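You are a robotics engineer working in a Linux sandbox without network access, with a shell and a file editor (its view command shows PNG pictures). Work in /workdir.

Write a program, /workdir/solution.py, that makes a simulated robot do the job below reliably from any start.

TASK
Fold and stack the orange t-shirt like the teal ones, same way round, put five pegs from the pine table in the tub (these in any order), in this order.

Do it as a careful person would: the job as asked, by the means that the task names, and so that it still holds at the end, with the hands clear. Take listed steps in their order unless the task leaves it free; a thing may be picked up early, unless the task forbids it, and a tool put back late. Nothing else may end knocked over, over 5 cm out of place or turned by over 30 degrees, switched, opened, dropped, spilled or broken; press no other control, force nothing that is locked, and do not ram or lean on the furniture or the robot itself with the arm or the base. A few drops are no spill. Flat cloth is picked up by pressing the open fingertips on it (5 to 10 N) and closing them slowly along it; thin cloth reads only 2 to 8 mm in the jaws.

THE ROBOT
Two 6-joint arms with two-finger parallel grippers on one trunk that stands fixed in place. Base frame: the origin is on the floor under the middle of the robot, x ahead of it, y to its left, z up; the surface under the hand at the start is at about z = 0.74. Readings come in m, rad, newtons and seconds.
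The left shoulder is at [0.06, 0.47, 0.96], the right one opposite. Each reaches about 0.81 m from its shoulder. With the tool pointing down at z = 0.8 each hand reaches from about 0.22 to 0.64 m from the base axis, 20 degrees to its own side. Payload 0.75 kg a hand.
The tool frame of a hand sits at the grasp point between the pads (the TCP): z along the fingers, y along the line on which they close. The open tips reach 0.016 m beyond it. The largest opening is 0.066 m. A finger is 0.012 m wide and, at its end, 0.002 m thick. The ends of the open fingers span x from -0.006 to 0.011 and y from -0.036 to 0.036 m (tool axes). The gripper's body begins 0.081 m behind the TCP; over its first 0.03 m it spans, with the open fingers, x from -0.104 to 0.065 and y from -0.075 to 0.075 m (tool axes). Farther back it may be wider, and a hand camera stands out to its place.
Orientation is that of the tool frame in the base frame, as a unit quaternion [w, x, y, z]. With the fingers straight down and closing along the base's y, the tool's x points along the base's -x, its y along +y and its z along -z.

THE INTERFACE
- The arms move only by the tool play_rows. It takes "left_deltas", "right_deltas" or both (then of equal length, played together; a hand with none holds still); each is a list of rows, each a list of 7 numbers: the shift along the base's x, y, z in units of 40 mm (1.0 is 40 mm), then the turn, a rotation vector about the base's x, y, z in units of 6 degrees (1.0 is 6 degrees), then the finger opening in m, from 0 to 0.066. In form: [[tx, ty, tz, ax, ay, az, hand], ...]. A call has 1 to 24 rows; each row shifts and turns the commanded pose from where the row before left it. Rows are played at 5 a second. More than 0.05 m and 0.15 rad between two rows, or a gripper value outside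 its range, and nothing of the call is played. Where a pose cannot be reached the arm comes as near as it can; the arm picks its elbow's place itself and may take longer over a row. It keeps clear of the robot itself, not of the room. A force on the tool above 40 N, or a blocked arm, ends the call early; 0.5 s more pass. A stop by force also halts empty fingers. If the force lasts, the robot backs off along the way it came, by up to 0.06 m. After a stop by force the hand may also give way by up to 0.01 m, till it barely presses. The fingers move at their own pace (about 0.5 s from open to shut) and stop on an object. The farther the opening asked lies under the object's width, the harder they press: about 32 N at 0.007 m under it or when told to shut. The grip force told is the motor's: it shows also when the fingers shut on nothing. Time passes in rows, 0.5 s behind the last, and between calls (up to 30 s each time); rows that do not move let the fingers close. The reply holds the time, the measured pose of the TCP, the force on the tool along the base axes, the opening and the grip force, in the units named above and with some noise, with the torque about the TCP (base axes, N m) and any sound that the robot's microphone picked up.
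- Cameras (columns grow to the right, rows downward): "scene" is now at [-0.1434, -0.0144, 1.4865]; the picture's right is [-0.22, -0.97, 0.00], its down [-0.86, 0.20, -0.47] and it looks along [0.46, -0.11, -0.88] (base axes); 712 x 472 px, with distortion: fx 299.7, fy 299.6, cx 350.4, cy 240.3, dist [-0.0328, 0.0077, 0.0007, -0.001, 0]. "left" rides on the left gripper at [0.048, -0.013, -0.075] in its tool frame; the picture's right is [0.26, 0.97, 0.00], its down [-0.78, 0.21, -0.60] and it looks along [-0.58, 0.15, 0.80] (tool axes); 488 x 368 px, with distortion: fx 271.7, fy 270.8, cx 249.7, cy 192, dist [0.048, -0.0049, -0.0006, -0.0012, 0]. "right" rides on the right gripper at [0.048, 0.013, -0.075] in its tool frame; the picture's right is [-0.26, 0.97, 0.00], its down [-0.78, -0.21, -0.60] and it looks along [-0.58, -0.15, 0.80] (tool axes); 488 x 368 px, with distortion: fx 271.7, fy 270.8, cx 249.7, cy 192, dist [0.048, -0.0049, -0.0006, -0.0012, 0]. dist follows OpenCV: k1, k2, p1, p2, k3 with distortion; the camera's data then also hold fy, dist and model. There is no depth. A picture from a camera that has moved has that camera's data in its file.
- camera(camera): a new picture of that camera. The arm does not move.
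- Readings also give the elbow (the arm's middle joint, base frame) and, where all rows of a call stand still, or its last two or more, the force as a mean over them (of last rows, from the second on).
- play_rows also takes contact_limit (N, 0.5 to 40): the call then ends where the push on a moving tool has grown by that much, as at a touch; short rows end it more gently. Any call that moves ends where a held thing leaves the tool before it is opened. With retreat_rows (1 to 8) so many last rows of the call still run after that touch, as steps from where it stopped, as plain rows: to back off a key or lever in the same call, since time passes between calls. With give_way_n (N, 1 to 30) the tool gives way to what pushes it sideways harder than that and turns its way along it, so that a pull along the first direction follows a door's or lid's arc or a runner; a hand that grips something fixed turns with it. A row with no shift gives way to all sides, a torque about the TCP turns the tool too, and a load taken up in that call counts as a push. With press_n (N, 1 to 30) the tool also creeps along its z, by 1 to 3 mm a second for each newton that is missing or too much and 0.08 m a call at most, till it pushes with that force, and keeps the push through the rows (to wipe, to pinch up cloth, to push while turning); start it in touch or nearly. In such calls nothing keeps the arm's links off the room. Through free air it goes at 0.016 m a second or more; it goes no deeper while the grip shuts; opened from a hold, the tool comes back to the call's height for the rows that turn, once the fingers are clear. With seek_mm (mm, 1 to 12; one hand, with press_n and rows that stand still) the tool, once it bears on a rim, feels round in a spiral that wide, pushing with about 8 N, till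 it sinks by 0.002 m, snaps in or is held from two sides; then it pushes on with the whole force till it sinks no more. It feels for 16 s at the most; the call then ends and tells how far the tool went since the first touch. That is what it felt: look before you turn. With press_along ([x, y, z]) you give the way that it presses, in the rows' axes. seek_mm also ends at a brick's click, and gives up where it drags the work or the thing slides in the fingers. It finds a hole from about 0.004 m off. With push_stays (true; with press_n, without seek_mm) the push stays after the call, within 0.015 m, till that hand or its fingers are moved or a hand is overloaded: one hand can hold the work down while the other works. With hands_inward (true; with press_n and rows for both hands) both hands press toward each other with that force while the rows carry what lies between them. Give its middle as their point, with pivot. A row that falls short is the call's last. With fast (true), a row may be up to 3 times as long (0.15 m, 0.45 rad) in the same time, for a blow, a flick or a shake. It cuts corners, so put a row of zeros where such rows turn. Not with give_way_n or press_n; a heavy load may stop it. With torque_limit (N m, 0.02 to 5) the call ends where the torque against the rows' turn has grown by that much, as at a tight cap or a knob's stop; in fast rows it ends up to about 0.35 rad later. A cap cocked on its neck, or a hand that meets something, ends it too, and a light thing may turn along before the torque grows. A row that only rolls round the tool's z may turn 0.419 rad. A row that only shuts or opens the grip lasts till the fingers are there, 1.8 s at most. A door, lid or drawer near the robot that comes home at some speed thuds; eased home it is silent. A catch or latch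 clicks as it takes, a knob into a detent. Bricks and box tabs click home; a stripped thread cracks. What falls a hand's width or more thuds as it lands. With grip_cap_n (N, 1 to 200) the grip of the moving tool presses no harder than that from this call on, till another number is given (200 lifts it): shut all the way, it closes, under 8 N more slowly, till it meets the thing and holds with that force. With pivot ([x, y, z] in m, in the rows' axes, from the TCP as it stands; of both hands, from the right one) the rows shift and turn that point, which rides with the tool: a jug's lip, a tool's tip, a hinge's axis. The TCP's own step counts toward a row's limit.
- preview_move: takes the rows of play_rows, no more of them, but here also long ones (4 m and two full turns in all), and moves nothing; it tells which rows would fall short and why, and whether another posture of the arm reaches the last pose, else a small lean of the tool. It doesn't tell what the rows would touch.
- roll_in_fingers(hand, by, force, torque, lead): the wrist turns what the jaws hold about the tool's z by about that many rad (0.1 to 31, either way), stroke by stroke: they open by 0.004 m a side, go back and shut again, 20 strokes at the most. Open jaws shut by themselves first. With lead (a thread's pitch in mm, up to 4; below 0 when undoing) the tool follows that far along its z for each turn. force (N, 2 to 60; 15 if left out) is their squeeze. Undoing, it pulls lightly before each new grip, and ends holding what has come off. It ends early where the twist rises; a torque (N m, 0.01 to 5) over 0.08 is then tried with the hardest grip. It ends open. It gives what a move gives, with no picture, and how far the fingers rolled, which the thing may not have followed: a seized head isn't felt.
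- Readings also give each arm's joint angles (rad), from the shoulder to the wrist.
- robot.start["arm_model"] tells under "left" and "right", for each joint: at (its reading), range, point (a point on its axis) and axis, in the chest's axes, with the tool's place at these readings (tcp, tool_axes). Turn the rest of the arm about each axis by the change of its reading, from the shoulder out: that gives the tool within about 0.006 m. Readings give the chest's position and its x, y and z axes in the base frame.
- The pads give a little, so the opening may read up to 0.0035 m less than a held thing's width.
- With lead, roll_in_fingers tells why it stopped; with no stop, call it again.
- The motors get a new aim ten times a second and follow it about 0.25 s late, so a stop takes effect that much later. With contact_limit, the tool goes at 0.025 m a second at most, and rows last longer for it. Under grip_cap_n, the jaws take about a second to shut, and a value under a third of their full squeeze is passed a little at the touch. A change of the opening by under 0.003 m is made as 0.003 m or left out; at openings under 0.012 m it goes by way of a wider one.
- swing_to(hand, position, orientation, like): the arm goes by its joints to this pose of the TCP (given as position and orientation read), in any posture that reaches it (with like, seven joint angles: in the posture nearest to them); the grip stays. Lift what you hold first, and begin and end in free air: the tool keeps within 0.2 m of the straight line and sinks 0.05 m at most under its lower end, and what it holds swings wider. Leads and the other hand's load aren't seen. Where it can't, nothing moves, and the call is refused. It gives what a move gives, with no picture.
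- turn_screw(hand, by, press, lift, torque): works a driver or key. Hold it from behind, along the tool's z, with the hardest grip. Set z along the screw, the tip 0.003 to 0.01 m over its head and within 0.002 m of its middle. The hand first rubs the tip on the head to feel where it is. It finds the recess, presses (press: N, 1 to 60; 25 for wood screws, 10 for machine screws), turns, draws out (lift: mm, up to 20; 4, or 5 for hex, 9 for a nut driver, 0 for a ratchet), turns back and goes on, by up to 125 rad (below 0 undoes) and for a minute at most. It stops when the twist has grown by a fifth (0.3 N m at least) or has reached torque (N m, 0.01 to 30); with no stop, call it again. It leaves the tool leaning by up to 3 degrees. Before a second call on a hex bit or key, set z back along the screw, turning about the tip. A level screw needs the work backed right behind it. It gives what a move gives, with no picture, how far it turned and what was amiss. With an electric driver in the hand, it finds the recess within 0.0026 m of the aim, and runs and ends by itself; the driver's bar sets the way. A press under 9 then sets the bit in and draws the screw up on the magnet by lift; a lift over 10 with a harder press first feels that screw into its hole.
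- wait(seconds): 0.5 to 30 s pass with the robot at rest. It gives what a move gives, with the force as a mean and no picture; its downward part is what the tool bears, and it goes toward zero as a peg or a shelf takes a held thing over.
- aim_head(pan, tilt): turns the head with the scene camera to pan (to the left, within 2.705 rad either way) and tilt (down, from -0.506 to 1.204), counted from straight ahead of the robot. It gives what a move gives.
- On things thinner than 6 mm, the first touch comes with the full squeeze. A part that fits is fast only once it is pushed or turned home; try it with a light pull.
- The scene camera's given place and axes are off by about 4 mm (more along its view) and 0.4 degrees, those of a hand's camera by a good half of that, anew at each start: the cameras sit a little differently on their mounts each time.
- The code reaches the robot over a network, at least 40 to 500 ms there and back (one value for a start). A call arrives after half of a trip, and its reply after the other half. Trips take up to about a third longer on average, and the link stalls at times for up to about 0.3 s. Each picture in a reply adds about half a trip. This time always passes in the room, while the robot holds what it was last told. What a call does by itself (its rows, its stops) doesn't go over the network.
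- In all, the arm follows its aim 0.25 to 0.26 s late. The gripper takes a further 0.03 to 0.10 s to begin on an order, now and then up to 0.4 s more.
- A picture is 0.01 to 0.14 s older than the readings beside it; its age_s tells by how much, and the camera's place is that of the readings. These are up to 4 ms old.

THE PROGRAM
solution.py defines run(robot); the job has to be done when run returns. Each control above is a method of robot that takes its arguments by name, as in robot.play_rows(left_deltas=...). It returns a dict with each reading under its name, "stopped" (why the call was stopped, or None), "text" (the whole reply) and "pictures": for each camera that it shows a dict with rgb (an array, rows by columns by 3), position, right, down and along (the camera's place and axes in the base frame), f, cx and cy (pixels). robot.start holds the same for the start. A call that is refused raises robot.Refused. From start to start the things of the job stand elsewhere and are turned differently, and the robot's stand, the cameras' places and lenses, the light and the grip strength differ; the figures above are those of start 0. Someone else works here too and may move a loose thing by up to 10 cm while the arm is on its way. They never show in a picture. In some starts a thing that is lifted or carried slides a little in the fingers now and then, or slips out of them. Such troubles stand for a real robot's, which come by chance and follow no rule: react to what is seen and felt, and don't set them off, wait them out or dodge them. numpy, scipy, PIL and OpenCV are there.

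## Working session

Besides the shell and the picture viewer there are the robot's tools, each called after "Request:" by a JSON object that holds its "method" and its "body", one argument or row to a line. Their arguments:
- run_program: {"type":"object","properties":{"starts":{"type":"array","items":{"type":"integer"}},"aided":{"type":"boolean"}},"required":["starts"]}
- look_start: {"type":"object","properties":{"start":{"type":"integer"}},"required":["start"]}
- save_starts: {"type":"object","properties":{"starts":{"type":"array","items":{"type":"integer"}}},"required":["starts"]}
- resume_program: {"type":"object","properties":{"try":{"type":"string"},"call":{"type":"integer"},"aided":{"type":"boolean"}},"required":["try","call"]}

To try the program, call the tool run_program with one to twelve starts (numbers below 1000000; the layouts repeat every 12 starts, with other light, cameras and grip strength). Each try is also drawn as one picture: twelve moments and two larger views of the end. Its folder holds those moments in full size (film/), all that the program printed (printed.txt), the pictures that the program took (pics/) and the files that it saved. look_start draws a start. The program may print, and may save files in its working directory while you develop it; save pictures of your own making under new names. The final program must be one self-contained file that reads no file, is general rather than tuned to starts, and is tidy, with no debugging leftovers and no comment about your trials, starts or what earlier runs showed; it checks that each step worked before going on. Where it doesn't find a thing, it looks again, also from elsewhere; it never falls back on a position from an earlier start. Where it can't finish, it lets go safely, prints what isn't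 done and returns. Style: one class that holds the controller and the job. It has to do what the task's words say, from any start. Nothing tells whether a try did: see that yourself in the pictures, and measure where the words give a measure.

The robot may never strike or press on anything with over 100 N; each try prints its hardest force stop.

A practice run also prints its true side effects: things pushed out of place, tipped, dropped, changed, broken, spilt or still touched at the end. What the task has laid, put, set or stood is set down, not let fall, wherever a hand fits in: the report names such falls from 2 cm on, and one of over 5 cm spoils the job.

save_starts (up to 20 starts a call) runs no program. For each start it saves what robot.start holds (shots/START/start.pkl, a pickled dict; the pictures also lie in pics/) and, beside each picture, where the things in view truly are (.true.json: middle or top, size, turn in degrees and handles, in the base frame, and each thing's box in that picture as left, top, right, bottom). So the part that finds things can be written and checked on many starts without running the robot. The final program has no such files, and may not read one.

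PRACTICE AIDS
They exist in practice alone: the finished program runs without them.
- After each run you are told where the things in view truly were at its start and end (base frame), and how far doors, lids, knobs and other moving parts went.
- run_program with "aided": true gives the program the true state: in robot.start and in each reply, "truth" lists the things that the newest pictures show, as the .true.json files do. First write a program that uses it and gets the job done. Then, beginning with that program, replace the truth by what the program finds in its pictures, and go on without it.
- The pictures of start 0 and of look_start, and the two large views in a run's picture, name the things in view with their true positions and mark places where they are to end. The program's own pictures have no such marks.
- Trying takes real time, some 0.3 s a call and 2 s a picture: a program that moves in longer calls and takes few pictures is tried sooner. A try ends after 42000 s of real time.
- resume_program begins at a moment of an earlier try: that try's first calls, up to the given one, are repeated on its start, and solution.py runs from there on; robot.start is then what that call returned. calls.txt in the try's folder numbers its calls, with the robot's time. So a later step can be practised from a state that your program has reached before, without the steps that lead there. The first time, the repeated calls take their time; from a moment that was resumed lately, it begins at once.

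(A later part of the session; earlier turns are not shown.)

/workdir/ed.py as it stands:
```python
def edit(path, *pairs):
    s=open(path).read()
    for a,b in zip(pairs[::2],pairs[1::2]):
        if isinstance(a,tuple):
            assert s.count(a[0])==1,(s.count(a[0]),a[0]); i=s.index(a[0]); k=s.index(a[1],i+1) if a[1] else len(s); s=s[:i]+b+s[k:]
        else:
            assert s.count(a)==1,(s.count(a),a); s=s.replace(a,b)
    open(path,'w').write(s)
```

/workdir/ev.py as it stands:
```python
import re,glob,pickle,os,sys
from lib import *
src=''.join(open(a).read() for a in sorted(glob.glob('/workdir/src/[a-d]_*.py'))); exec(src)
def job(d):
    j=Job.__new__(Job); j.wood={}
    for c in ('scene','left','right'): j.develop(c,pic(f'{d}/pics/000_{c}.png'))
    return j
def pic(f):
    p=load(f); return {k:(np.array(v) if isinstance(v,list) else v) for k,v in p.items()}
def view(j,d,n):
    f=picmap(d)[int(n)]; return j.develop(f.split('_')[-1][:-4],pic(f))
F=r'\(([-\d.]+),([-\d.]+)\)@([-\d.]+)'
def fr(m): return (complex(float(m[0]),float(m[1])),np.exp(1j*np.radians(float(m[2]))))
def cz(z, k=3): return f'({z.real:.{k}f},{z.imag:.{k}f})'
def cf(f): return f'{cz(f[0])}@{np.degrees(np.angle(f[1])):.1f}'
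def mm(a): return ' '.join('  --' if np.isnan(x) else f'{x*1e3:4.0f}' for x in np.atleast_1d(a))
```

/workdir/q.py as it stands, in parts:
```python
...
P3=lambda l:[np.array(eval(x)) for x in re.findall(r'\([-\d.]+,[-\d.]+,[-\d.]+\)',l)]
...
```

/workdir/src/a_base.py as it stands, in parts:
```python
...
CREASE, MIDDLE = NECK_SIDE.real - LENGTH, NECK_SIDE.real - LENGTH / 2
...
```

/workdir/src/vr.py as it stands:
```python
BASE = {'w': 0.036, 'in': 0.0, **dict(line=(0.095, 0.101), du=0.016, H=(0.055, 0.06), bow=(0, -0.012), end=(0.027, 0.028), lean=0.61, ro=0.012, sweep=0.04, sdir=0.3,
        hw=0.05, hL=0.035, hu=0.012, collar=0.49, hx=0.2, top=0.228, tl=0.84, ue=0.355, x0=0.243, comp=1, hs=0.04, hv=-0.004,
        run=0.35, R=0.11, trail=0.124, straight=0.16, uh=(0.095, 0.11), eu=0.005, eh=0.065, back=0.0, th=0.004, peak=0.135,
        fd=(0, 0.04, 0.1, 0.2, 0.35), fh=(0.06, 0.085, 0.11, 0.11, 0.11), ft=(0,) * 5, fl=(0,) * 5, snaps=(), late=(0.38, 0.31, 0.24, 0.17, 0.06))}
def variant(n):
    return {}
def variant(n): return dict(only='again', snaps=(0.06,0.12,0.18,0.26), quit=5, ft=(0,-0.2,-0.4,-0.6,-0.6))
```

```bash
cd /workdir && cat src/c_pegs.py src/z_dev.py src/v23.py mk.py
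```

```text
    # ------------------------------------------------------------------ the pegs

    def find_pegs(self, view, tub, centre=0.52 + 0.1j, half_x=0.36, half_y=0.75, pitch=0.002):
        """The frames of the pegs outside the tub that the picture shows around a place, the nearest first."""
        points = self.grid(centre, half_x, half_y, pitch)
        mask = (self.mask(view, 'blue', points, PEG_HEIGHT * 0.6) > 0).astype(np.uint8)
        mask = cv2.morphologyEx(mask, cv2.MORPH_CLOSE, np.ones((int(0.006 / pitch),) * 2))
        count, labels = cv2.connectedComponents(mask)
        pegs = []
        for blob in (points[labels == k] for k in range(1, count)):
            at = local(tub, blob.mean())
            if not 0.0004 < len(blob) * pitch ** 2 < 0.007 or max(abs(at.real), abs(at.imag)) < 0.065:
                continue
            direction = np.sqrt(unit(((blob - blob.mean()) ** 2).sum()))
            low, high = np.percentile(local((blob.mean(), direction), blob).real, [1, 99])
            if high - low > 0.4 * PEG_LENGTH:
                pegs.append((blob.mean() + direction * (low + high) / 2, direction))
        return sorted(pegs, key=lambda peg: abs(peg[0] - centre))

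    def find_tub(self, view):
        points = self.grid(0.5 + 0.2j, 0.36, 0.5, 0.005)
        mask = self.mask(view, 'white', points, TUB_HEIGHT / 2)
        mask[self.mask(view, 'blue', points, TUB_HEIGHT / 2) > 0] = 0.5
        frame, cover = self.search(mask, points, 1.15 * TUB, np.radians(np.arange(0, 90, 10)), 6)
        frame, _, match = self.fit(view, 'white', frame, TUB, (0.0, TUB_HEIGHT))
        self.note(f'scene tub {frame[0]:.3f} {cover:.2f} {match:.2f}')
        return frame if match > 0.55 else None

    def holds_peg(self):
        return self.command['left'][2] == 0 and 0.005 < self.opening('left') < 0.03

    def take_peg(self, peg, tub):
        """Picks up the peg at or near this frame with the left hand and lifts it. False if it didn't."""
        def over(height, opening):
            facing = peg[1] * np.sign(dot(peg[1], peg[0] - SHOULDER['left']))
            clear_of_trunk = np.interp(peg[0].real, [0.2, 0.25], [-0.35, 0]) + 0j
            return xyz(peg[0], height), tool(facing, self.lean_for('left', peg[0], (-0.015, 0.06), clear_of_trunk)), opening

        self.go('left', self.lifted('left', 0.12), over(0.12, OPEN), step=0.045)
        for _ in range(4):
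            self.go('left', over(0.075, OPEN), over(0.05, OPEN))
            seen = self.find_pegs(self.photo('left'), tub, peg[0], 0.15, 0.15, 0.001)
            self.note(f'peg {len(seen)} {seen and np.round((seen[0][0] - peg[0]) * 1000)}')
            if not seen:
                return False
            moved, peg = abs(seen[0][0] - peg[0]), seen[0]
            if moved < 0.022:
                break
        tilt, outward = abs(over(0, 0)[1].apply([0, 1, 0])[2]), unit(peg[0] - SHOULDER['left'])
        if tilt > 0.4:
            self.slide('left', peg[0] + 0.028 * outward, SHOULDER['left'] + 0.62 * outward, outward, 0.03, 0.004, 0)
            return False
        opening = 0.05 - 0.02 * tilt
        grip = over(0.003 + tilt * opening / 2, opening)
        self.go('left', withdrawn(grip, 0.05), withdrawn(grip, 0.024))
        self.press({'left': (peg[0], grip[0][2] - TABLE)}, 5)
        self.go('left', *[self.shifted('left', up=-tilt * (opening - width) / 4, opening=width) for width in (0.032, 0.022, 0.014, 0, 0)])
        gripped = self.holds_peg()
        self.go('left', self.shifted('left', opening=0 if gripped else opening))
        self.go('left', self.shifted('left', up=0.03), self.lifted('left', 0.09))
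        return gripped and self.holds_peg()

    def set_peg(self, centre, outward, facing, count, spare):
        """Lowers the peg into its place in the tub till it touches or the fingers are at the rim, and lets go."""
        slot, height = ((0.028, 0.014), (0.006, 0.014), (-0.012, 0.02), (0.022, 0.028), (0.0, 0.028))[count]
        slot = np.clip(0.73 - abs(centre - SHOULDER['left']), -0.025, slot)
        point = centre + outward * slot
        lean = self.lean_for('left', point, (0.0, 0.09), 0.25 * outward * (slot > 0.01))
        rotation, tilt = tool(facing, lean), dot(lean, outward)
        room = TUB_SIDE / 2 + slot - 0.012 * np.cos(tilt)
        height = np.clip(TUB_HEIGHT - room / np.tan(tilt + FINGER_WEDGE) + 0.012 * np.sin(tilt) + spare, height, 0.05)
        if not self.go('left', *[(xyz(point + 0.003 * outward, h), rotation, 0) for h in (0.102, 0.075)]):
            return False
        for _ in range(5):
            push, above = self.state['left_contact_force'][2], self.measured('left')[0][2] - TABLE - height
            if (above < 0.003 or not self.go('left', self.shifted('left', up=-max(above - 0.013, min(above, 0.013))), step=0.02)
                    or self.state['left_contact_force'][2] > max(push, 4) + 3):
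                break
        self.go('left', self.shifted('left', opening=self.opening('left') + 0.008))
        self.go('left', self.shifted('left', 0.008 * unit(point - SHOULDER['left']), 0.085), step=0.025)
        return True

    def store_peg(self, tub, count, spare):
        """Sets the held peg into the tub beside or on those that are there. False if it didn't."""
        for attempt in range(3):
            outward = tub[1] * 1j ** round(np.angle((tub[0] - SHOULDER['left']) / tub[1]) / (np.pi / 2))
            facing = max(1j * outward, -1j * outward, key=lambda way: dot(way, tub[0] - SHOULDER['left']))
            self.go('left', self.aim('left', tub[0] + 0.055 * facing - 0.02 * outward, 0.105, facing, 0, 0.25 * outward), step=0.045)
            if not self.holds_peg():
                return False
            offset, seen = self.offset(self.photo('left'), 'white', *border(place((tub[0], facing), TUB[:4]), 0.005), (0.0, TUB_HEIGHT), 0.035)
            ahead = (dot(seen, facing) > 0.7).sum()
            self.note(f'tub {np.round(offset * 1000)} {ahead} {len(seen) - ahead}')
            sure = min(ahead, len(seen) - ahead) >= 3
            if (sure or attempt) and self.set_peg(tub[0] + offset * sure, outward, facing, count, spare):
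                return True
            self.go('left', self.lifted('left', 0.1), self.aim('left', 0.3 + 0.5j, 0.1, 1, 0), step=0.045)
            tub = self.find_tub(self.photo('scene')) or tub
        raise RuntimeError('a peg could not be set into the tub')

    def pegs(self):
        count, left, home = 0, None, None
        for _ in range(14):
            view, tub = self.locate('the tub', 'left', self.find_tub)
            loose, home = self.find_pegs(view, tub), home or tub[0]
            spare = self.V['th'] + np.clip(abs(tub[0] - home) - 0.003, 0, 0.02)
            if left is not None and len(loose) > left:
                count -= any(abs(peg[0] - tub[0]) < 0.15 for peg in loose)
            if count == 5:
                return
            loose = loose or self.locate('one more peg', 'left', self.find_pegs, tub)[1]
            stored = self.take_peg(min(loose, key=lambda peg: abs(peg[0] - SHOULDER['left'])), tub) and self.store_peg(tub, count, spare)
            count, left = count + stored, len(loose) - 1 if stored else None
        raise RuntimeError(f'only {count} pegs are in the tub')

    # ------------------------------------------------------------------ the job

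    def put_down(self):
        """Lowers whatever the hands still hold and lets go of it."""
        for hand in HANDS:
            if self.command[hand][2] == 0:
                self.go(hand, self.shifted(hand, up=TABLE + 0.015 - self.command[hand][0][2]), step=0.01, contact_limit=10)
                self.let_go(hand)

    def run(self):
        for name, step in (('folding and stacking the shirt', self.shirt), ('putting five pegs in the tub', self.pegs)):
            try:
                step()
            except (RuntimeError, self.robot.Refused) as trouble:
                print(f'Not done: {name}; {trouble}.')
                self.put_down()
        self.park(*HANDS)


import time
LOG = open('log.txt', 'w')
def say(*a): print(*a, file=LOG, flush=True)
def cz(z, k=3): return f'({z.real:.{k}f},{z.imag:.{k}f})'
def cf(f): return f'{cz(f[0])}@{np.degrees(np.angle(f[1])):.1f}'
class Budget(BaseException): pass
class Spy:
    def __init__(s, robot): s.robot, s.start, s.Refused, s.n, s.truth, s.t0 = robot, robot.start, robot.Refused, 0, {}, time.time()
    def __getattr__(s, name):
        def call(*a, **k):
            if name != 'preview_move': s.n += 1
            if s.n > 480 or time.time() - s.t0 > 4500: raise Budget()
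            r = getattr(s.robot, name)(*a, **k)
            for t in r.get('truth') or []:
                s.truth[t['name'] + ('2' if t['name'].startswith('folded') and t['centre'][2] > 0.76 else '')] = t
            return r
        return call
class Dev(Job):
    V = {}; count = 0
    def again(s):
        s.adrift = set(HANDS); s.check_stack(s.stack((0.06 - 0.2j, 1 + 0j)))
    def park(s, *hands):
        a = s.adrift & set(hands); super().park(*hands)
        for h in a: say('   SWING', h, np.round(s.lag(h) * 1e3), s.state[h + '_joint angles'], s.state['stopped'])
    def move(s, paths, step=0.04, **o):
        import sys
        ok = super().move(paths, step, **o); f = sys._getframe(1)
        while f.f_code.co_name in ('go', 'carry', '<lambda>', '<genexpr>'): f = f.f_back
        for h in paths:
            r = s.state; z = s.measured(h)[1].apply([0, 0, 1])
            say(f"{f.f_code.co_name:9.9s} #{s.robot.n} t={r['time_s']:.0f}/{time.time()-s.robot.t0:.0f} {h[0]} tip={np.round(s.measured(h)[0]-[0,0,TABLE],3).tolist()} lag={np.round(s.lag(h)*1e3).astype(int).tolist()} L={np.degrees(np.arccos(min(1, -z[2]))):.0f} F={np.round(r[h+'_contact_force']).astype(int).tolist()} o={r[h+'_opening']*1e3:.1f} g={r[h+'_gripper_force']:.0f} {r['stopped'] or ''}".replace(', ', ','))
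        for l in s.state['text'].split('\n') if paths else ():
            if 'short' in l or 'sound' in l or 'heard' in l: say('   !!', l[:200])
        return ok
    def offset(s, view, name, points, normals, *a, **k):
        e, seen = super().offset(view, name, points, normals, *a, **k); N = np.c_[seen.real, seen.imag]
        say('   PEEK', f'#{s.robot.n}', view['camera'], name, len(points), np.round(np.linalg.eigvalsh(N.T @ N)).astype(int).tolist(), cz(e * 1e3, 1)); return e, seen
    def find(s, view, name, *a, **k):
        r = super().find(view, name, *a, **k)
        say('   FIND', f'#{s.robot.n}', view['camera'], name, *((cf(r[0]), 'mid', cz(place(r[0], MIDDLE)), np.round(r[1] * 1e3).tolist()) if r else ['None']), s.q); return r
    def note(s, tag, frame=None, *more):
        if tag.startswith('find'): s.q = tag[5:]; return
        if tag == 'carry':
            say('   SNAP carry', s.robot.n); frame = s.pile; s.count += 1
            if s.count == s.V.get('quit'): raise Budget()
        if tag == 'laid': say('   SNAP laid', s.robot.n + 1, cf(frame)); s.photo('scene')
        if frame is None: say('   NOTE', f'#{s.robot.n}', tag); return
        if tag == 'goal': say('   GOAL', cf(more[0])); return
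        if tag == 'top': say('   SNAP', tag, s.robot.n, cf(frame), 'drift', cz(more[0] * 1e3, 0))
        t = s.robot.truth.get('orange t-shirt')
        uv = lambda p: cz(local(frame, complex(*p[:2])))[:-1] + f',{p[2]-TABLE:.3f})'
        if t: say('   SHIRT', tag, 'own', *map(uv, t['own_corners']), 'neck', uv(t['neck']), f"top {t['top_z']-TABLE:.3f} mid", uv(t['centre']))
        if tag in ('end', 'packet') and t: say('   CORNERS', tag, *map(uv, t['corners']))
        if tag == 'carry':
            for k, t in s.robot.truth.items():
                if k.startswith('folded') and k.endswith('2'): say('   TEAL', uv(t['centre']), 'hand', uv(s.measured('right')[0]))
        if tag == 'end':
            for k, t in s.robot.truth.items():
                if k.startswith('folded'): say('   PILE', uv(t['centre']), round(t['yaw'] + 90 - np.degrees(np.angle(frame[1])), 1))
            s.find_packet(s.watch('right', place(frame, MIDDLE), PILE_TOP, 0.38, frame[1]), frame, PILE_TOP)
        if tag in ('strip', 'packet'):
            s.watch('right', place(frame, MIDDLE if tag == 'packet' else 0.21), 0.01, 0.46 if tag == 'strip' else 0.36, frame[1])
            say('   SNAP', tag, s.robot.n, cf(frame))
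        if tag == 'strip': s.park('right')
        if tag == 'packet':
            s.pile = pile = more[0]; s.find_pile(s.watch('right', place(pile, MIDDLE), PILE_TOP, 0.38, pile[1]), pile)
def run(robot):
    n = START.get(tuple(robot.start['right_position']))
    job = Dev(Spy(robot)); job.V = variant(n); say(n, job.V); job.V = {**BASE, **job.V}
    try: getattr(job, job.V.get('only', 'run'))()
    except Budget: say('BUDGET')
BASE = {'w': 0.036, 'in': 0.0, **dict(line=(0.093, 0.098), du=0.025, H=(0.055, 0.06), bow=(-0.011, -0.014), end=(0.027, 0.028), lean=0.61, ro=0.012, sweep=0.04, sdir=0.3,
        hw=0.05, hL=0.035, hu=0.012, collar=0.49, hx=0.2, top=0.228, tl=0.84, ue=0.35, x0=0.243, comp=1, hs=0, hv=0.004,
        R=0.08, trail=0.124, straight=0.22, reach=0.68, uh=0.098, eu=0.007, th=0.004, a0=0.19, K=(1.0, 1.5))}
def variant(n):
    return {}
import sys,glob,pickle,os
c='dev/starts.pkl'
S=pickle.load(open(c,'rb')) if os.path.exists(c) else {}
for f in glob.glob('shots/*/start.pkl'):
    n=int(f.split('/')[1])
    if n not in S.values(): S[tuple(pickle.load(open(f,'rb'))['right_position'])]=n
pickle.dump(S,open(c,'wb'))
parts=sorted(glob.glob('src/[a-d]_*.py'))+['src/z_dev.py','src/'+sys.argv[1]]
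open('solution.py','w').write(''.join(open(a).read() for a in parts)+f'\nSTART={S!r}\n')
compile(open('solution.py').read(),'s','exec')
```

View /tmp/e.png

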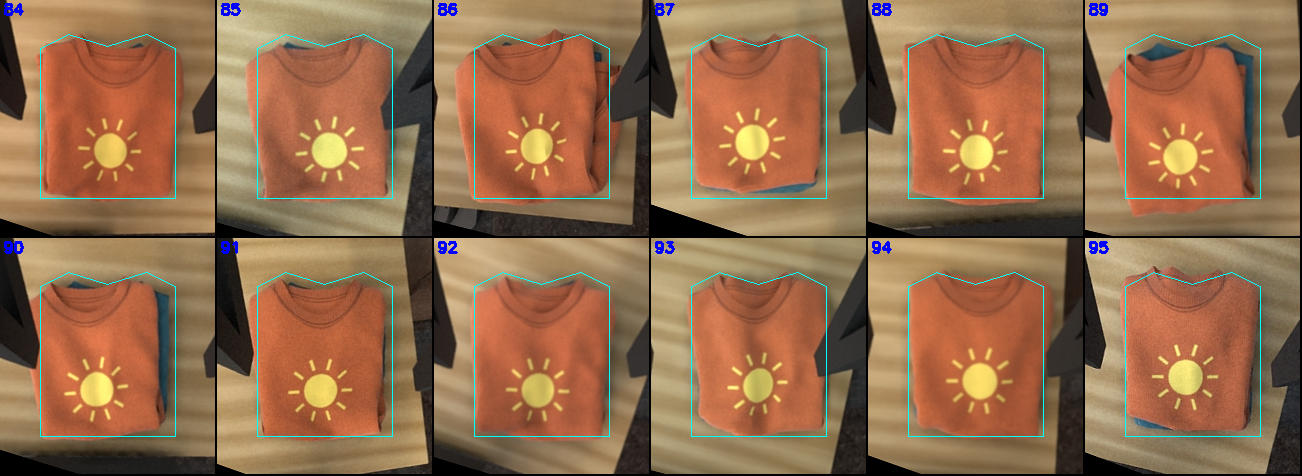

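```bash
cd /workdir && cat q.py post.sh; ls runs | tail -15; grep -h -B3 -A3 "force" runs/031*94*/log.txt | head -30
```

```text
# q.py prefixes : silhouette measures of the final shirt from the hand camera's top view
from ev import *
P3=lambda l:[np.array(eval(x)) for x in re.findall(r'\([-\d.]+,[-\d.]+,[-\d.]+\)',l)]
def measure(d):
    T=open(d+'/log.txt').read(); L=T.split('\n'); g=lambda k:[l for l in L if k in l]
    a=re.findall(r'FIND #\d+ right teal '+F,T); b=re.findall(r'FIND #(\d+) right orange',T)
    if not g('CORNERS end'): return None
    j=job(d); v=view(j,d,b[-1]); f=fr(a[0]); G=j.grid(MIDDLE+0j,0.17,0.16,0.001)
    m=j.mask(v,'orange',place(f,G),0.056); o=cv2.morphologyEx((m>0).astype(np.uint8),cv2.MORPH_OPEN,np.ones((4,4)))
    c=max(cv2.findContours(o,cv2.RETR_EXTERNAL,cv2.CHAIN_APPROX_NONE)[0],key=cv2.contourArea); o[:]=0; cv2.drawContours(o,[c],-1,1,-1)
    h=np.zeros_like(o); cv2.drawContours(h,[cv2.convexHull(c)],-1,1,-1); o|=h&cv2.dilate((m==0).astype(np.uint8),np.ones((5,5)))
    z=G[o>0]-MIDDLE
    pl=max(g('PILE'),key=lambda l:P3(l)[0][2]); p=P3(pl)[0]; turn=np.exp(-1j*np.radians(float(pl.split()[-1])))
    z=(z-(p[0]-MIDDLE+1j*p[1]))*turn
    an=np.radians(np.arange(-20,20,.5)); ar=[np.ptp((z*np.exp(-1j*t)).real)*np.ptp((z*np.exp(-1j*t)).imag) for t in an]; t=an[np.argmin(ar)]; w=z*np.exp(-1j*t)
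    s=g('SHIRT end')[-1]; q=P3(s); neck=(q[4][0]-p[0]+1j*(q[4][1]-p[1]))*turn
    def edge(a,b):
        k=np.round(b*1e3).astype(int); k-=k.min(); e=np.full(k.max()+1,-1.); np.maximum.at(e,k,a); return e.max()-np.median(e[len(e)//10:-len(e)//10])
    return [np.ptp(w.real),np.ptp(w.imag),len(z)*1e-6/min(ar)/10,np.degrees(t)/1e3,-z.real.min()-.1145,z.real.max()-.1145,-z.imag.min()-.0945,z.imag.max()-.0945,
            edge(-w.real,w.imag),edge(w.real,w.imag),edge(-w.imag,w.real),edge(w.imag,w.real),neck.imag,neck.real-.0975,float(s.split('top ')[1].split()[0])-.042,min(x[2] for x in q[:5])-.042]
if __name__=='__main__':
  for p in sys.argv[1:]:
    R=[]
    for d in sorted(glob.glob(f'runs/{p}_*'),key=lambda s:int(s.split('start')[1])):
        r=measure(d)
        if r: R.append(r); print(p,d.split('start')[1],mm(r[:4]),'|',mm(r[4:8]),'|',mm(r[8:12]),'|',mm(r[12:]),re.sub(r"'only': 'shirt',? ?|'|\{|\}",'',open(d+'/log.txt').readline().split(' ',1)[1].strip()))
    for fn in (np.median,np.std): r=fn(R,axis=0); print('      ',mm(r[:4]),'|',mm(r[4:8]),'|',mm(r[8:12]),'|',mm(r[12:]))
  print('          L    W fill  rot | over: near far r l  | stick near far r l  | neck v,u top low')
#!/bin/bash
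P=${1:-$(ls runs | tail -1 | cut -c1-3)}; echo $P $(date)
python3 rep.py $P end | cut -d'|' -f1
for d in runs/${P}_*; do echo ${d#*start} $(grep -hE "route|trailing|steer" $d/log.txt | cut -d' ' -f6- | sed -E 's/ across.*//; s/route //; s/ length.*//') $(grep -h "Not done\|slipped" $d/printed.txt); done
rm -f /tmp/e.png; RES=0.0014 python3 sn.py /tmp/e.png $P all end 6
030_start81
030_start82
030_start83
031_start84
031_start85
031_start86
031_start87
031_start88
031_start89
031_start90
031_start91
031_start92
031_start93
031_start94
031_start95
take_peg  #130 t=201/2015 l tip=[0.235,0.309,0.052] lag=[5,-5,-2] L=4 F=[2,-2,7] o=66.0 g=0 
   NOTE #131 peg 1 (-3+21j)
take_peg  #132 t=202/2017 l tip=[0.233,0.329,0.03] lag=[6,-4,-3] L=5 F=[3,-1,8] o=49.9 g=0 
press     #133 t=204/2018 l tip=[0.233,0.329,0.015] lag=[0,0,8] L=5 F=[-2,0,8] o=50.4 g=1 stopped in row 3 (left hand): the force on the tool passed its limit at 56 N (the readings are from after the stop); the commanded pose is now the measured one
take_peg  #134 t=205/2020 l tip=[0.233,0.328,0.015] lag=[0,1,8] L=5 F=[0,-2,1] o=0.0 g=23 
take_peg  #135 t=206/2021 l tip=[0.234,0.328,0.015] lag=[0,1,8] L=5 F=[-1,2,0] o=50.4 g=0 
take_peg  #136 t=208/2022 l tip=[0.235,0.326,0.083] lag=[-2,3,7] L=5 F=[1,1,-12] o=50.4 g=0 
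```

```bash
cd /workdir && RES=0.0016 python3 sn.py /tmp/a.png 031 all strip,packet 8; python3 hem.py 031; python3 lay.py 031; cat sn.py ev.py
```

```text
031 84   71  -59 |   65  -64   -3  -94  -89 |    3   -1   -3 |   81  -66  -15    6    7 
031 85   53  -48 |   36  -68   -2  -84  -37 |  -17  -20  -18 |   44  -78   -3   15    8 
031 86   52  -66 |   29  -85   -8  -86  -76 |  -23  -28  -27 |   61 -126   -1    9   12 
031 87   57  -56 |   58  -64    6 -101  -97 |   19  -23  -30 |    3  -71   10   11    7 
031 88   58  -47 |   54  -46   -8  -80 -103 |    4   -0   -2 |   61  -48   -3    6   12 
031 89   56  -62 |   54  -59   -6  -84  -92 |   -6  -15  -15 |   49  -75   10    5    7 
031 90   49  -49 |   59  -42   -7  -87  -91 |    7   15   13 |   76  -38   -0  -13    6 
031 91   67  -39 |   57  -38  -11  -91  -78 |   -8   11    8 |   57  -61   -4    5    5 
031 92   72  -54 |   69  -59   -2  -94  -91 |    3  -14  -18 |   40  -71    0    6    6 
031 93   70  -54 |   68  -52   -1 -107  -96 |   -7  -19  -15 |   31  -56    8   18    6 
031 94   63  -48 |   57  -52   -2 -109  -92 |   -3  -11  -14 |   28  -67   -5   13    5 
031 95   58  -52 |   59  -54    1  -95  -94 |   -6  -22  -23 |   18  -71    8    8    5 
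       strip A,B | packet A,B,neck, uA,uB | mid flip,across,late | end A,B,neck,zA,zB
  58  -53   58  -56   -3  -92  -92   -4  -14  -15   46  -69   -1    7    6
   8    7   11   12    5    9   17   11   13   13   22   20    7    7    2
[-0.1 -0.  -0.2  0.1 -0.8  0.6  0.1 -0.2  0.6  0.7  1.   0.1 -0.7 -0.6
  0.3]
 0 031_84 pk  6 pl -1 dy0.44 (0.19 0.88 1.33) crease   5| shear    2    3   -1   11   20 | u  -91   -7  -17  -24  -23 | rot  -1 neck -12 stick   7   10 W 205
 1 031_85 pk 15 pl  9 dy0.47 (0.22 0.92 1.37) crease   5| shear  -13  -17  -20  -13  -15 | u  -62  -21  -80  -23  -35 | rot   3 neck   5 stick   7    5 W 202
 2 031_86 pk  6 pl  2 dy0.35 (0.19 0.72 1.20) crease -17| shear  -18  -23  -28  -29  -31 | u  -81  -66  -83  -23  -43 | rot   6 neck  28 stick  13    3 W 233
 3 031_87 pk  3 pl-11 dy0.37 (0.09 0.74 1.10) crease  -5| shear   -1   19  -23  -40  -41 | u  -99   -5  -12  -36  -23 | rot   2 neck  21 stick   3    5 W 189
 4 031_88 pk  6 pl -3 dy0.22 (0.20 0.62 1.13) crease -15| shear    9    4   -0    8    8 | u  -91   -2  -61  -18  -28 | rot   0 neck  -3 stick   6   10 W 204
 5 031_89 pk  0 pl -4 dy0.37 (0.19 0.77 1.25) crease   1| shear    3   -6  -15  -15  -21 | u  -88   -9  -61  -33  -37 | rot   6 neck  43 stick   5    7 W 198
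 6 031_90 pk  6 pl  0 dy0.34 (0.22 0.74 1.25) crease -13| shear   14    7   15   22   19 | u  -89   19  -27  -18  -23 | rot   3 neck  31 stick   1    2 W 183
 7 031_91 pk 12 pl -8 dy0.46 (0.17 0.95 1.40) crease -13| shear   15   -8   11    2    2 | u  -85   15  -85  -23  -23 | rot  -1 neck  13 stick   1    7 W 190
 8 031_92 pk 12 pl 16 dy0.47 (0.22 0.86 1.30) crease  -1| shear    5    3  -14  -18  -16 | u  -92    6  -62  -25  -21 | rot  -3 neck   1 stick   9    4 W 200
 9 031_93 pk  7 pl 10 dy0.25 (0.15 0.59 1.04) crease -21| shear   10   -7  -19  -20  -19 | u -101   -9  -45  -17  -18 | rot   1 neck   8 stick   4    9 W 196
10 031_94 pk  5 pl  2 dy0.38 (0.19 0.78 1.25) crease -17| shear    7   -3  -11  -15  -15 | u -100  -47  -93  -21  -39 | rot  -2 neck  -6 stick   6    4 W 199
11 031_95 pk  7 pl 13 dy0.42 (0.17 0.78 1.21) crease -11| shear    4   -6  -22  -28  -30 | u  -94  -23  -94  -36  -40 | rot  -6 neck  15 stick   3    9 W 193
# sn.py out prefix starts tags cols : rectified hand-camera views at SNAP strip/packet and the end (with the pile's outline)
import sys,glob,re,os
from lib import *
out,pre,starts,tags,cols=sys.argv[1:6]; cols=int(cols); res=float(os.environ.get('RES',0.0013)); ims=[]
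sts=starts.split(',') if starts!='all' else sorted((d.split('start')[1] for d in glob.glob(f'runs/{pre}_start*')),key=int)
for st in sts:
    d=f'runs/{pre}_start{st}'; L=open(d+'/log.txt').read()
    for tag in tags.split(','):
        F=r'\(([-\d.]+),([-\d.]+)\)@([-\d.]+)'
        u0,u1,vv=(-0.04,0.49,0.15) if tag=='strip' else (0.17,0.5,0.15)
        m=re.findall(rf'SNAP {tag} (\d+) '+F,L); z=0.752
        if tag=='end':
            a=re.findall(r'FIND #\d+ right teal '+F,L); b=re.findall(r'FIND #(\d+) right orange',L); z=0.795
            m=[(b[-1],*a[0])] if a and b else []
        if not m: ims.append(np.zeros((int((u1-u0)/res),int(2*vv/res),3),np.uint8)); continue
        n,x,y,a=m[-1]; a=np.radians(float(a)); p=load(picmap(d)[int(n)]); o=np.array([float(x),float(y)]); u=np.array([np.cos(a),np.sin(a)])
        im=ortho_frame(p,o,u,z,u0,u1,-vv,vv,res).astype(np.float32); im=np.clip(im*200/np.percentile(im[...,0],90),0,255).astype(np.uint8)
        if tag=='end':
            P=np.array([[0.223,.0945],[.433,.0945],[.452,.055],[.435,0],[.452,-.055],[.433,-.0945],[.223,-.0945]])
            cv2.polylines(im,[np.round(np.c_[(vv-P[:,1])/res,(u1-P[:,0])/res]).astype(np.int32)],True,(0,255,255),1)
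        cv2.putText(im,st,(3,14),0,0.5,(0,0,255),2); ims.append(im)
H=max(i.shape[0] for i in ims); W=max(i.shape[1] for i in ims)
ims=[np.pad(i,((0,H+2-i.shape[0]),(0,W+2-i.shape[1]),(0,0))) for i in ims]
while len(ims)%cols: ims.append(np.zeros_like(ims[0]))
save(out,np.vstack([np.hstack(ims[i:i+cols]) for i in range(0,len(ims),cols)]))
import re,glob,pickle,os,sys
from lib import *
src=''.join(open(a).read() for a in sorted(glob.glob('/workdir/src/[a-d]_*.py'))); exec(src)
def job(d):
    j=Job.__new__(Job); j.wood={}
    for c in ('scene','left','right'): j.develop(c,pic(f'{d}/pics/000_{c}.png'))
    return j
def pic(f):
    p=load(f); return {k:(np.array(v) if isinstance(v,list) else v) for k,v in p.items()}
def view(j,d,n):
    f=picmap(d)[int(n)]; return j.develop(f.split('_')[-1][:-4],pic(f))
F=r'\(([-\d.]+),([-\d.]+)\)@([-\d.]+)'
def fr(m): return (complex(float(m[0]),float(m[1])),np.exp(1j*np.radians(float(m[2]))))
def cz(z, k=3): return f'({z.real:.{k}f},{z.imag:.{k}f})'
def cf(f): return f'{cz(f[0])}@{np.degrees(np.angle(f[1])):.1f}'
def mm(a): return ' '.join('  --' if np.isnan(x) else f'{x*1e3:4.0f}' for x in np.atleast_1d(a))
```

View /tmp/a.png

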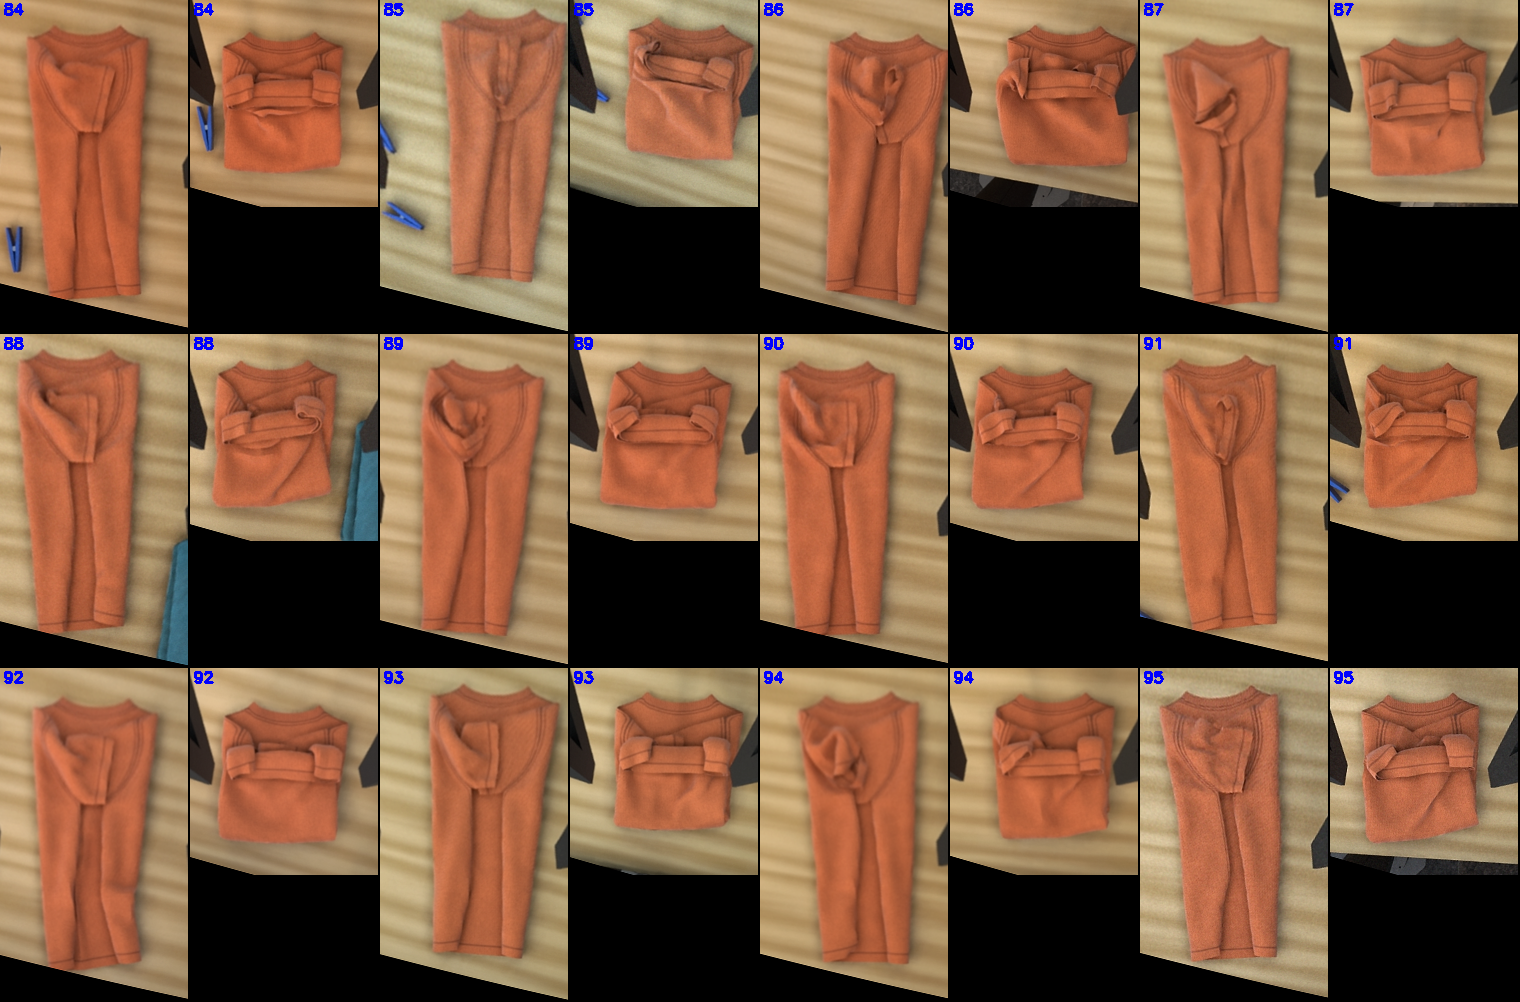

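```bash
cd /workdir && for d in runs/031_* runs/030_*; do echo ${d#runs/} $(grep -h "PILE" $d/log.txt) "|" $(grep -h "TEAL" $d/log.txt | cut -d' ' -f5 | sed 's/,0.03[0-9])/)/') $(grep -h "FIND.*scene teal" $d/log.txt | head -1 | cut -d' ' -f8-11); done; cat carry.py rs.sh; ls runs/031_start89 runs/031_start89/film
```

```text
031_start84 PILE (0.338,-0.008,0.031) 1.1 PILE (0.337,-0.005,0.010) -1.9 | (0.338,-0.008) (0.338,-0.008) (0.338,-0.008) (0.338,-0.008) (0.338,-0.008) (0.338,-0.008) (0.019,-0.602)@-1.1 mid (0.356,-0.608) [-7.0,
031_start85 PILE (0.347,0.001,0.031) 1.1 PILE (0.348,0.010,0.010) -1.9 | (0.347,0.001) (0.347,0.001) (0.347,0.001) (0.347,0.001) (0.347,0.001) (0.347,0.001) (0.018,-0.705)@8.9 mid (0.351,-0.653) [-6.0,
031_start86 PILE (0.341,0.008,0.031) 1.5 PILE (0.343,0.013,0.010) -1.5 | (0.341,0.008) (0.341,0.008) (0.341,0.008) (0.341,0.008) (0.341,0.008) (0.341,0.008) (0.032,-0.525)@2.5 mid (0.369,-0.510) [-5.0,
031_start87 PILE (0.337,0.003,0.031) 1.8 PILE (0.335,0.001,0.010) -1.2 | (0.337,0.003) (0.337,0.003) (0.337,0.003) (0.337,0.003) (0.337,0.003) (0.337,0.003) (0.160,-0.474)@-10.8 mid (0.492,-0.538) [-6.0,
031_start88 PILE (0.340,-0.002,0.031) -0.0 PILE (0.338,-0.002,0.010) -2.0 | (0.340,-0.002) (0.340,-0.002) (0.340,-0.002) (0.340,-0.002) (0.340,-0.002) (0.340,-0.002) (-0.003,-0.374)@-3.0 mid (0.334,-0.391) [-7.0,
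031_start89 PILE (0.341,0.004,0.031) 0.4 PILE (0.340,0.003,0.010) -1.6 | (0.341,0.004) (0.341,0.004) (0.341,0.004) (0.341,0.004) (0.341,0.004) (0.341,0.004) (0.028,-0.500)@-4.4 mid (0.364,-0.526) [-5.0,
031_start90 PILE (0.328,0.009,0.031) 0.9 PILE (0.326,0.012,0.010) -1.1 | (0.328,0.009) (0.328,0.009) (0.328,0.009) (0.328,0.009) (0.328,0.009) (0.328,0.009) (0.005,-0.511)@0.1 mid (0.342,-0.511) [-5.0,
031_start91 PILE (0.352,-0.014,0.031) 0.8 PILE (0.350,-0.017,0.010) -1.2 | (0.352,-0.014) (0.352,-0.014) (0.352,-0.014) (0.352,-0.014) (0.352,-0.014) (0.352,-0.014) (0.021,-0.587)@-7.8 mid (0.355,-0.633) [-8.0,
031_start92 PILE (0.336,0.009,0.031) 1.5 PILE (0.335,0.015,0.010) -0.5 | (0.336,0.009) (0.336,0.009) (0.336,0.009) (0.336,0.009) (0.336,0.009) (0.336,0.009) (0.041,-0.733)@16.5 mid (0.364,-0.637) [-5.0,
031_start93 PILE (0.342,-0.007,0.031) 1.6 PILE (0.343,0.002,0.010) -1.4 | (0.342,-0.007) (0.342,-0.007) (0.342,-0.007) (0.342,-0.007) (0.342,-0.007) (0.342,-0.007) (0.070,-0.498)@10.4 mid (0.402,-0.437) [-7.0,
031_start94 PILE (0.345,-0.006,0.031) 1.3 PILE (0.346,-0.001,0.010) -0.7 | (0.345,-0.006) (0.345,-0.006) (0.345,-0.006) (0.345,-0.006) (0.345,-0.006) (0.345,-0.006) (0.030,-0.568)@1.7 mid (0.367,-0.559) [-8.0,
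031_start95 PILE (0.345,-0.002,0.031) 1.0 PILE (0.346,0.007,0.010) -1.0 | (0.345,-0.002) (0.345,-0.002) (0.345,-0.002) (0.345,-0.002) (0.345,-0.002) (0.345,-0.002) (0.073,-0.663)@13.0 mid (0.402,-0.587) [-7.0,
030_start72 PILE (0.347,-0.001,0.031) 1.0 PILE (0.346,0.002,0.010) -2.0 | (0.347,-0.001) (0.347,-0.001) (0.347,-0.001) (0.347,-0.001) (0.009,-0.609)@-1.0 mid (0.347,-0.615) [-7.0,
030_start73 PILE (0.338,0.001,0.031) 1.6 PILE (0.339,0.010,0.010) -1.4 | (0.338,0.001) (0.338,0.001) (0.338,0.001) (0.338,0.001) (0.026,-0.701)@8.4 mid (0.360,-0.652) [-6.0,
030_start74 PILE (0.342,0.004,0.031) 1.8 PILE (0.343,0.009,0.010) -1.2 | (0.342,0.004) (0.342,0.004) (0.342,0.004) (0.342,0.004) (0.031,-0.519)@2.2 mid (0.368,-0.506) [-6.0,
030_start75 PILE (0.334,-0.001,0.031) 1.4 PILE (0.332,-0.003,0.010) -1.6 | (0.334,-0.001) (0.334,-0.001) (0.334,-0.001) (0.334,-0.001) (0.164,-0.473)@-10.4 mid (0.496,-0.534) [-6.0,
030_start76 PILE (0.350,-0.003,0.031) 0.3 PILE (0.348,-0.002,0.010) -1.7 | (0.350,-0.003) (0.350,-0.003) (0.350,-0.003) (0.350,-0.003) (-0.013,-0.371)@-3.3 mid (0.324,-0.391) [-8.0,
030_start77 PILE (0.347,-0.001,0.031) 1.0 PILE (0.346,-0.003,0.010) -1.0 | (0.347,-0.001) (0.347,-0.001) (0.347,-0.001) (0.347,-0.001) (0.022,-0.490)@-5.0 mid (0.358,-0.520) [-8.0,
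030_start78 PILE (0.333,0.000,0.031) 1.0 PILE (0.331,0.003,0.010) -1.0 | (0.333,0.000) (0.333,0.000) (0.333,0.000) (0.333,0.000) (-0.000,-0.502)@-0.0 mid (0.337,-0.502) [-6.0,
030_start79 PILE (0.348,0.006,0.031) 0.7 PILE (0.347,0.002,0.010) -1.3 | (0.348,0.006) (0.348,0.006) (0.348,0.006) (0.348,0.006) (0.022,-0.607)@-7.7 mid (0.356,-0.652) [-7.0,
030_start80 PILE (0.342,0.013,0.031) 1.2 PILE (0.341,0.019,0.010) -0.8 | (0.342,0.013) (0.342,0.013) (0.342,0.013) (0.342,0.013) (0.037,-0.740)@16.8 mid (0.360,-0.642) [-4.0,
030_start81 PILE (0.345,0.001,0.031) 1.6 PILE (0.346,0.010,0.010) -1.4 | (0.345,0.001) (0.345,0.001) (0.345,0.001) (0.345,0.001) (0.069,-0.506)@10.4 mid (0.401,-0.445) [-7.0,
030_start82 PILE (0.336,-0.002,0.031) 0.7 PILE (0.336,0.002,0.010) -1.3 | (0.336,-0.002) (0.336,-0.002) (0.336,-0.002) (0.336,-0.002) (0.039,-0.574)@2.3 mid (0.376,-0.561) [-6.0,
030_start83 PILE (0.337,0.007,0.031) 1.6 PILE (0.338,0.017,0.010) -0.4 | (0.337,0.007) (0.337,0.007) (0.337,0.007) (0.337,0.007) (0.082,-0.667)@12.4 mid (0.412,-0.594) [-5.0,
from ev import *
rows=[]; K=int(sys.argv[3]) if len(sys.argv)>3 else 5
for n in sys.argv[2].split(','):
    d=f'runs/{sys.argv[1]}_start{n}' if '_' not in n else 'runs/'+n; L=open(d+'/log.txt').read(); pm=picmap(d); row=[]
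    off=min(k for k in pm if k>0)-min(int(x) for x in re.findall(r'FIND #(\d+)',L)) if 'again' in L[:200] else 0
    pl=fr(re.findall(r'FIND #\d+ scene teal '+F,L)[0])
    for m in list(re.finditer(r'tip=\[([-\d.]+),([-\d.]+),([-\d.]+)\].*\n(?: +!!.*\n)* +SNAP carry (\d+)',L))[-K:]:
        h=local(pl,complex(float(m[1]),float(m[2])))
        im=ortho_frame(load(pm[int(m[4])+off]),[pl[0].real,pl[0].imag],[pl[1].real,pl[1].imag],0.775,h.real-0.1,h.real+0.27,-0.2,0.17,0.0015)[:244,:244]; im=np.clip(im*(200/np.percentile(im[...,0],90)),0,255).astype(np.uint8)
        cv2.putText(im,f'{n} h{m[3]} {cz(h,2)}',(4,16),0,0.45,(0,255,0),1); row.append(im)
    rows.append(np.hstack(row))
save("/tmp/a.png",np.vstack(rows))
#!/bin/bash
# rs.sh base "dict args": builds solution.py for a resumed try
(cat src/$1; echo "def variant(n): return dict($2)") > src/vr.py; python3 mk.py vr.py
runs/031_start89:
calls.txt
film
film.png
log.txt
pics
printed.txt
solution.py

runs/031_start89/film:
00_0s.png
01_28s.png
02_53s.png
03_66s.png
04_95s.png
05_121s.png
06_154s.png
07_182s.png
08_239s.png
09_266s.png
10_298s.png
11_323s.png
```

```bash
cd /workdir && python3 - <<'E'
from ed import edit
edit('q.py',"z=(z-(p[0]-MIDDLE+1j*p[1]))*turn","p0=P3(g('TEAL')[0])[0] if g('TEAL') else p; z=(z-(p[0]-p0[0]+1j*(p[1]-p0[1])))*turn")
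E
python3 q.py 029 030 031; python3 carry.py 031 86,89,90,87,88 6; cat rep.py | head -40
```

```text
# compact report of a run's logs: rep.py prefix what
import re,glob,sys,numpy as np
P=lambda l:[np.array(eval(x)) for x in re.findall(r'\([-\d.]+,[-\d.]+,[-\d.]+\)',l)]
i=lambda *a:','.join(f'{x*1e3:.0f}' for x in a)
for d in sorted(glob.glob(f'runs/{sys.argv[1]}_start*'),key=lambda s:int(s.split('start')[1])):
    L=open(d+'/log.txt').read().split('\n'); n=d.split('start')[1]; g=lambda k:[l for l in L if k in l]; out=[]
    try:
      if sys.argv[2]=='end':
        c=np.array(P(g('CORNERS end')[-1])); pl=max(g('PILE'),key=lambda l:P(l)[0][2]); p=P(pl)[0]; s=g('SHIRT end')[-1]; o=P(s)
        z=(c[:,0]-p[0]+1j*(c[:,1]-p[1]))*np.exp(-1j*np.radians(float(pl.split()[-1]))); u=np.sort(z.real); v=np.sort(z.imag)
        near,far=z[np.argsort(z.real)[:2]],z[np.argsort(z.real)[2:]]
        out=[f'pile {i(p[0]-.3375,p[1])} {pl.split()[-1]}','edges near/far/r/l',i(u[:2].mean()+.1145,u[2:].mean()-.1,v[:2].mean()+.0945,v[2:].mean()-.0945),f'rot {np.degrees(np.angle(far.mean()-near.mean())):.0f}','size',i(u[2:].mean()-u[:2].mean(),v[2:].mean()-v[:2].mean()),'top',i(float(s.split('top ')[1].split()[0])-.042),'hem-neck',i(o[0][0]-o[4][0],o[1][0]-o[4][0]),'neck v',i(o[4][1]-p[1]),'|',g('scene orange')[-1].split(')')[-1]]
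      if sys.argv[2]=='grip':
        cur={'l':None,'r':None}
        for l in L:
            m=re.match(r'(\w+) +#(\d+) t=\S+ (\w) .* o=([\d.]+) g=([-\d.]+)',l)
            if not m: continue
            f,_,h,o,gf=m.groups()
            if 'peg' in f: break
            if float(o)<9.9 and (cur[h] or f=='pinch'):
                if cur[h] is None: cur[h]=[h]; out.append(cur[h])
                if f=='pinch': cur[h].append(f'{o}/{gf}')
            else: cur[h]=None
        out=[c[0]+'>'.join(c[1:]) for c in out]
      if sys.argv[2]=='top':
        s=g('SHIRT strip')[-1]; t=g('SHIRT top')[-1]; k=g('SHIRT packet')[-1]; a,b,c=P(s),P(t),P(k)
        out=['true',i(*(b[4]-a[4])[:2]),'seen',g('SNAP top')[-1].split('drift')[1],re.findall(r'\[.*\]',[l for l in g('PEEK') if 'scene' in l][0])[0],'neck',i(*a[4][:2]),'| hem-neck',i(*(c[0]-c[4])[:2]),i(*(c[1]-c[4])[:2]),'neck',i(*c[4][:2]),'corners',*[i(*x[:2]) for x in P(g('CORNERS packet')[-1])]]
      if sys.argv[2]=='side':
        for k,l in enumerate(L):
            if 'SHIRT laid' in l: out.append('| z'+re.findall(r'tip=\[.*?,.*?,(.*?)\]',L[k+1])[0][3:]+'/'+re.findall(r'tip=\[.*?,.*?,(.*?)\]',L[k+2])[0][3:]+' o'+re.findall(r' o=([\d.]+)',L[k+2])[0])
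            if 'SHIRT side' in l or 'SHIRT slid' in l:
                f=[x for x in L[k-2:k] if 'FIND' in x][-1]; o=P(l); out+=[l.split()[1][:2],re.findall(r'\[.*\]',f)[0].replace('.0','').replace(' ',''),'hem',i(o[0][1],o[1][1]),'cuff',i(o[3][1],o[2][1]),'neck',i(*o[4][:2])]
    except Exception as e: out.append(repr(e))
    print(n,*out)
numpy/_core/fromnumeric.py:3860: RuntimeWarning: Mean of empty slice.
  return _methods._mean(a, axis=axis, dtype=dtype,
numpy/_core/_methods.py:144: RuntimeWarning: invalid value encountered in scalar divide
  ret = ret.dtype.type(ret / rcount)
Traceback (most recent call last):
  File "/workdir/q.py", line 27, in <module>
    for fn in (np.median,np.std): r=fn(R,axis=0); print('      ',mm(r[:4]),'|',mm(r[4:8]),'|',mm(r[8:12]),'|',mm(r[12:]))
                                                                    ~^^^^
IndexError: invalid index to scalar variable.
```

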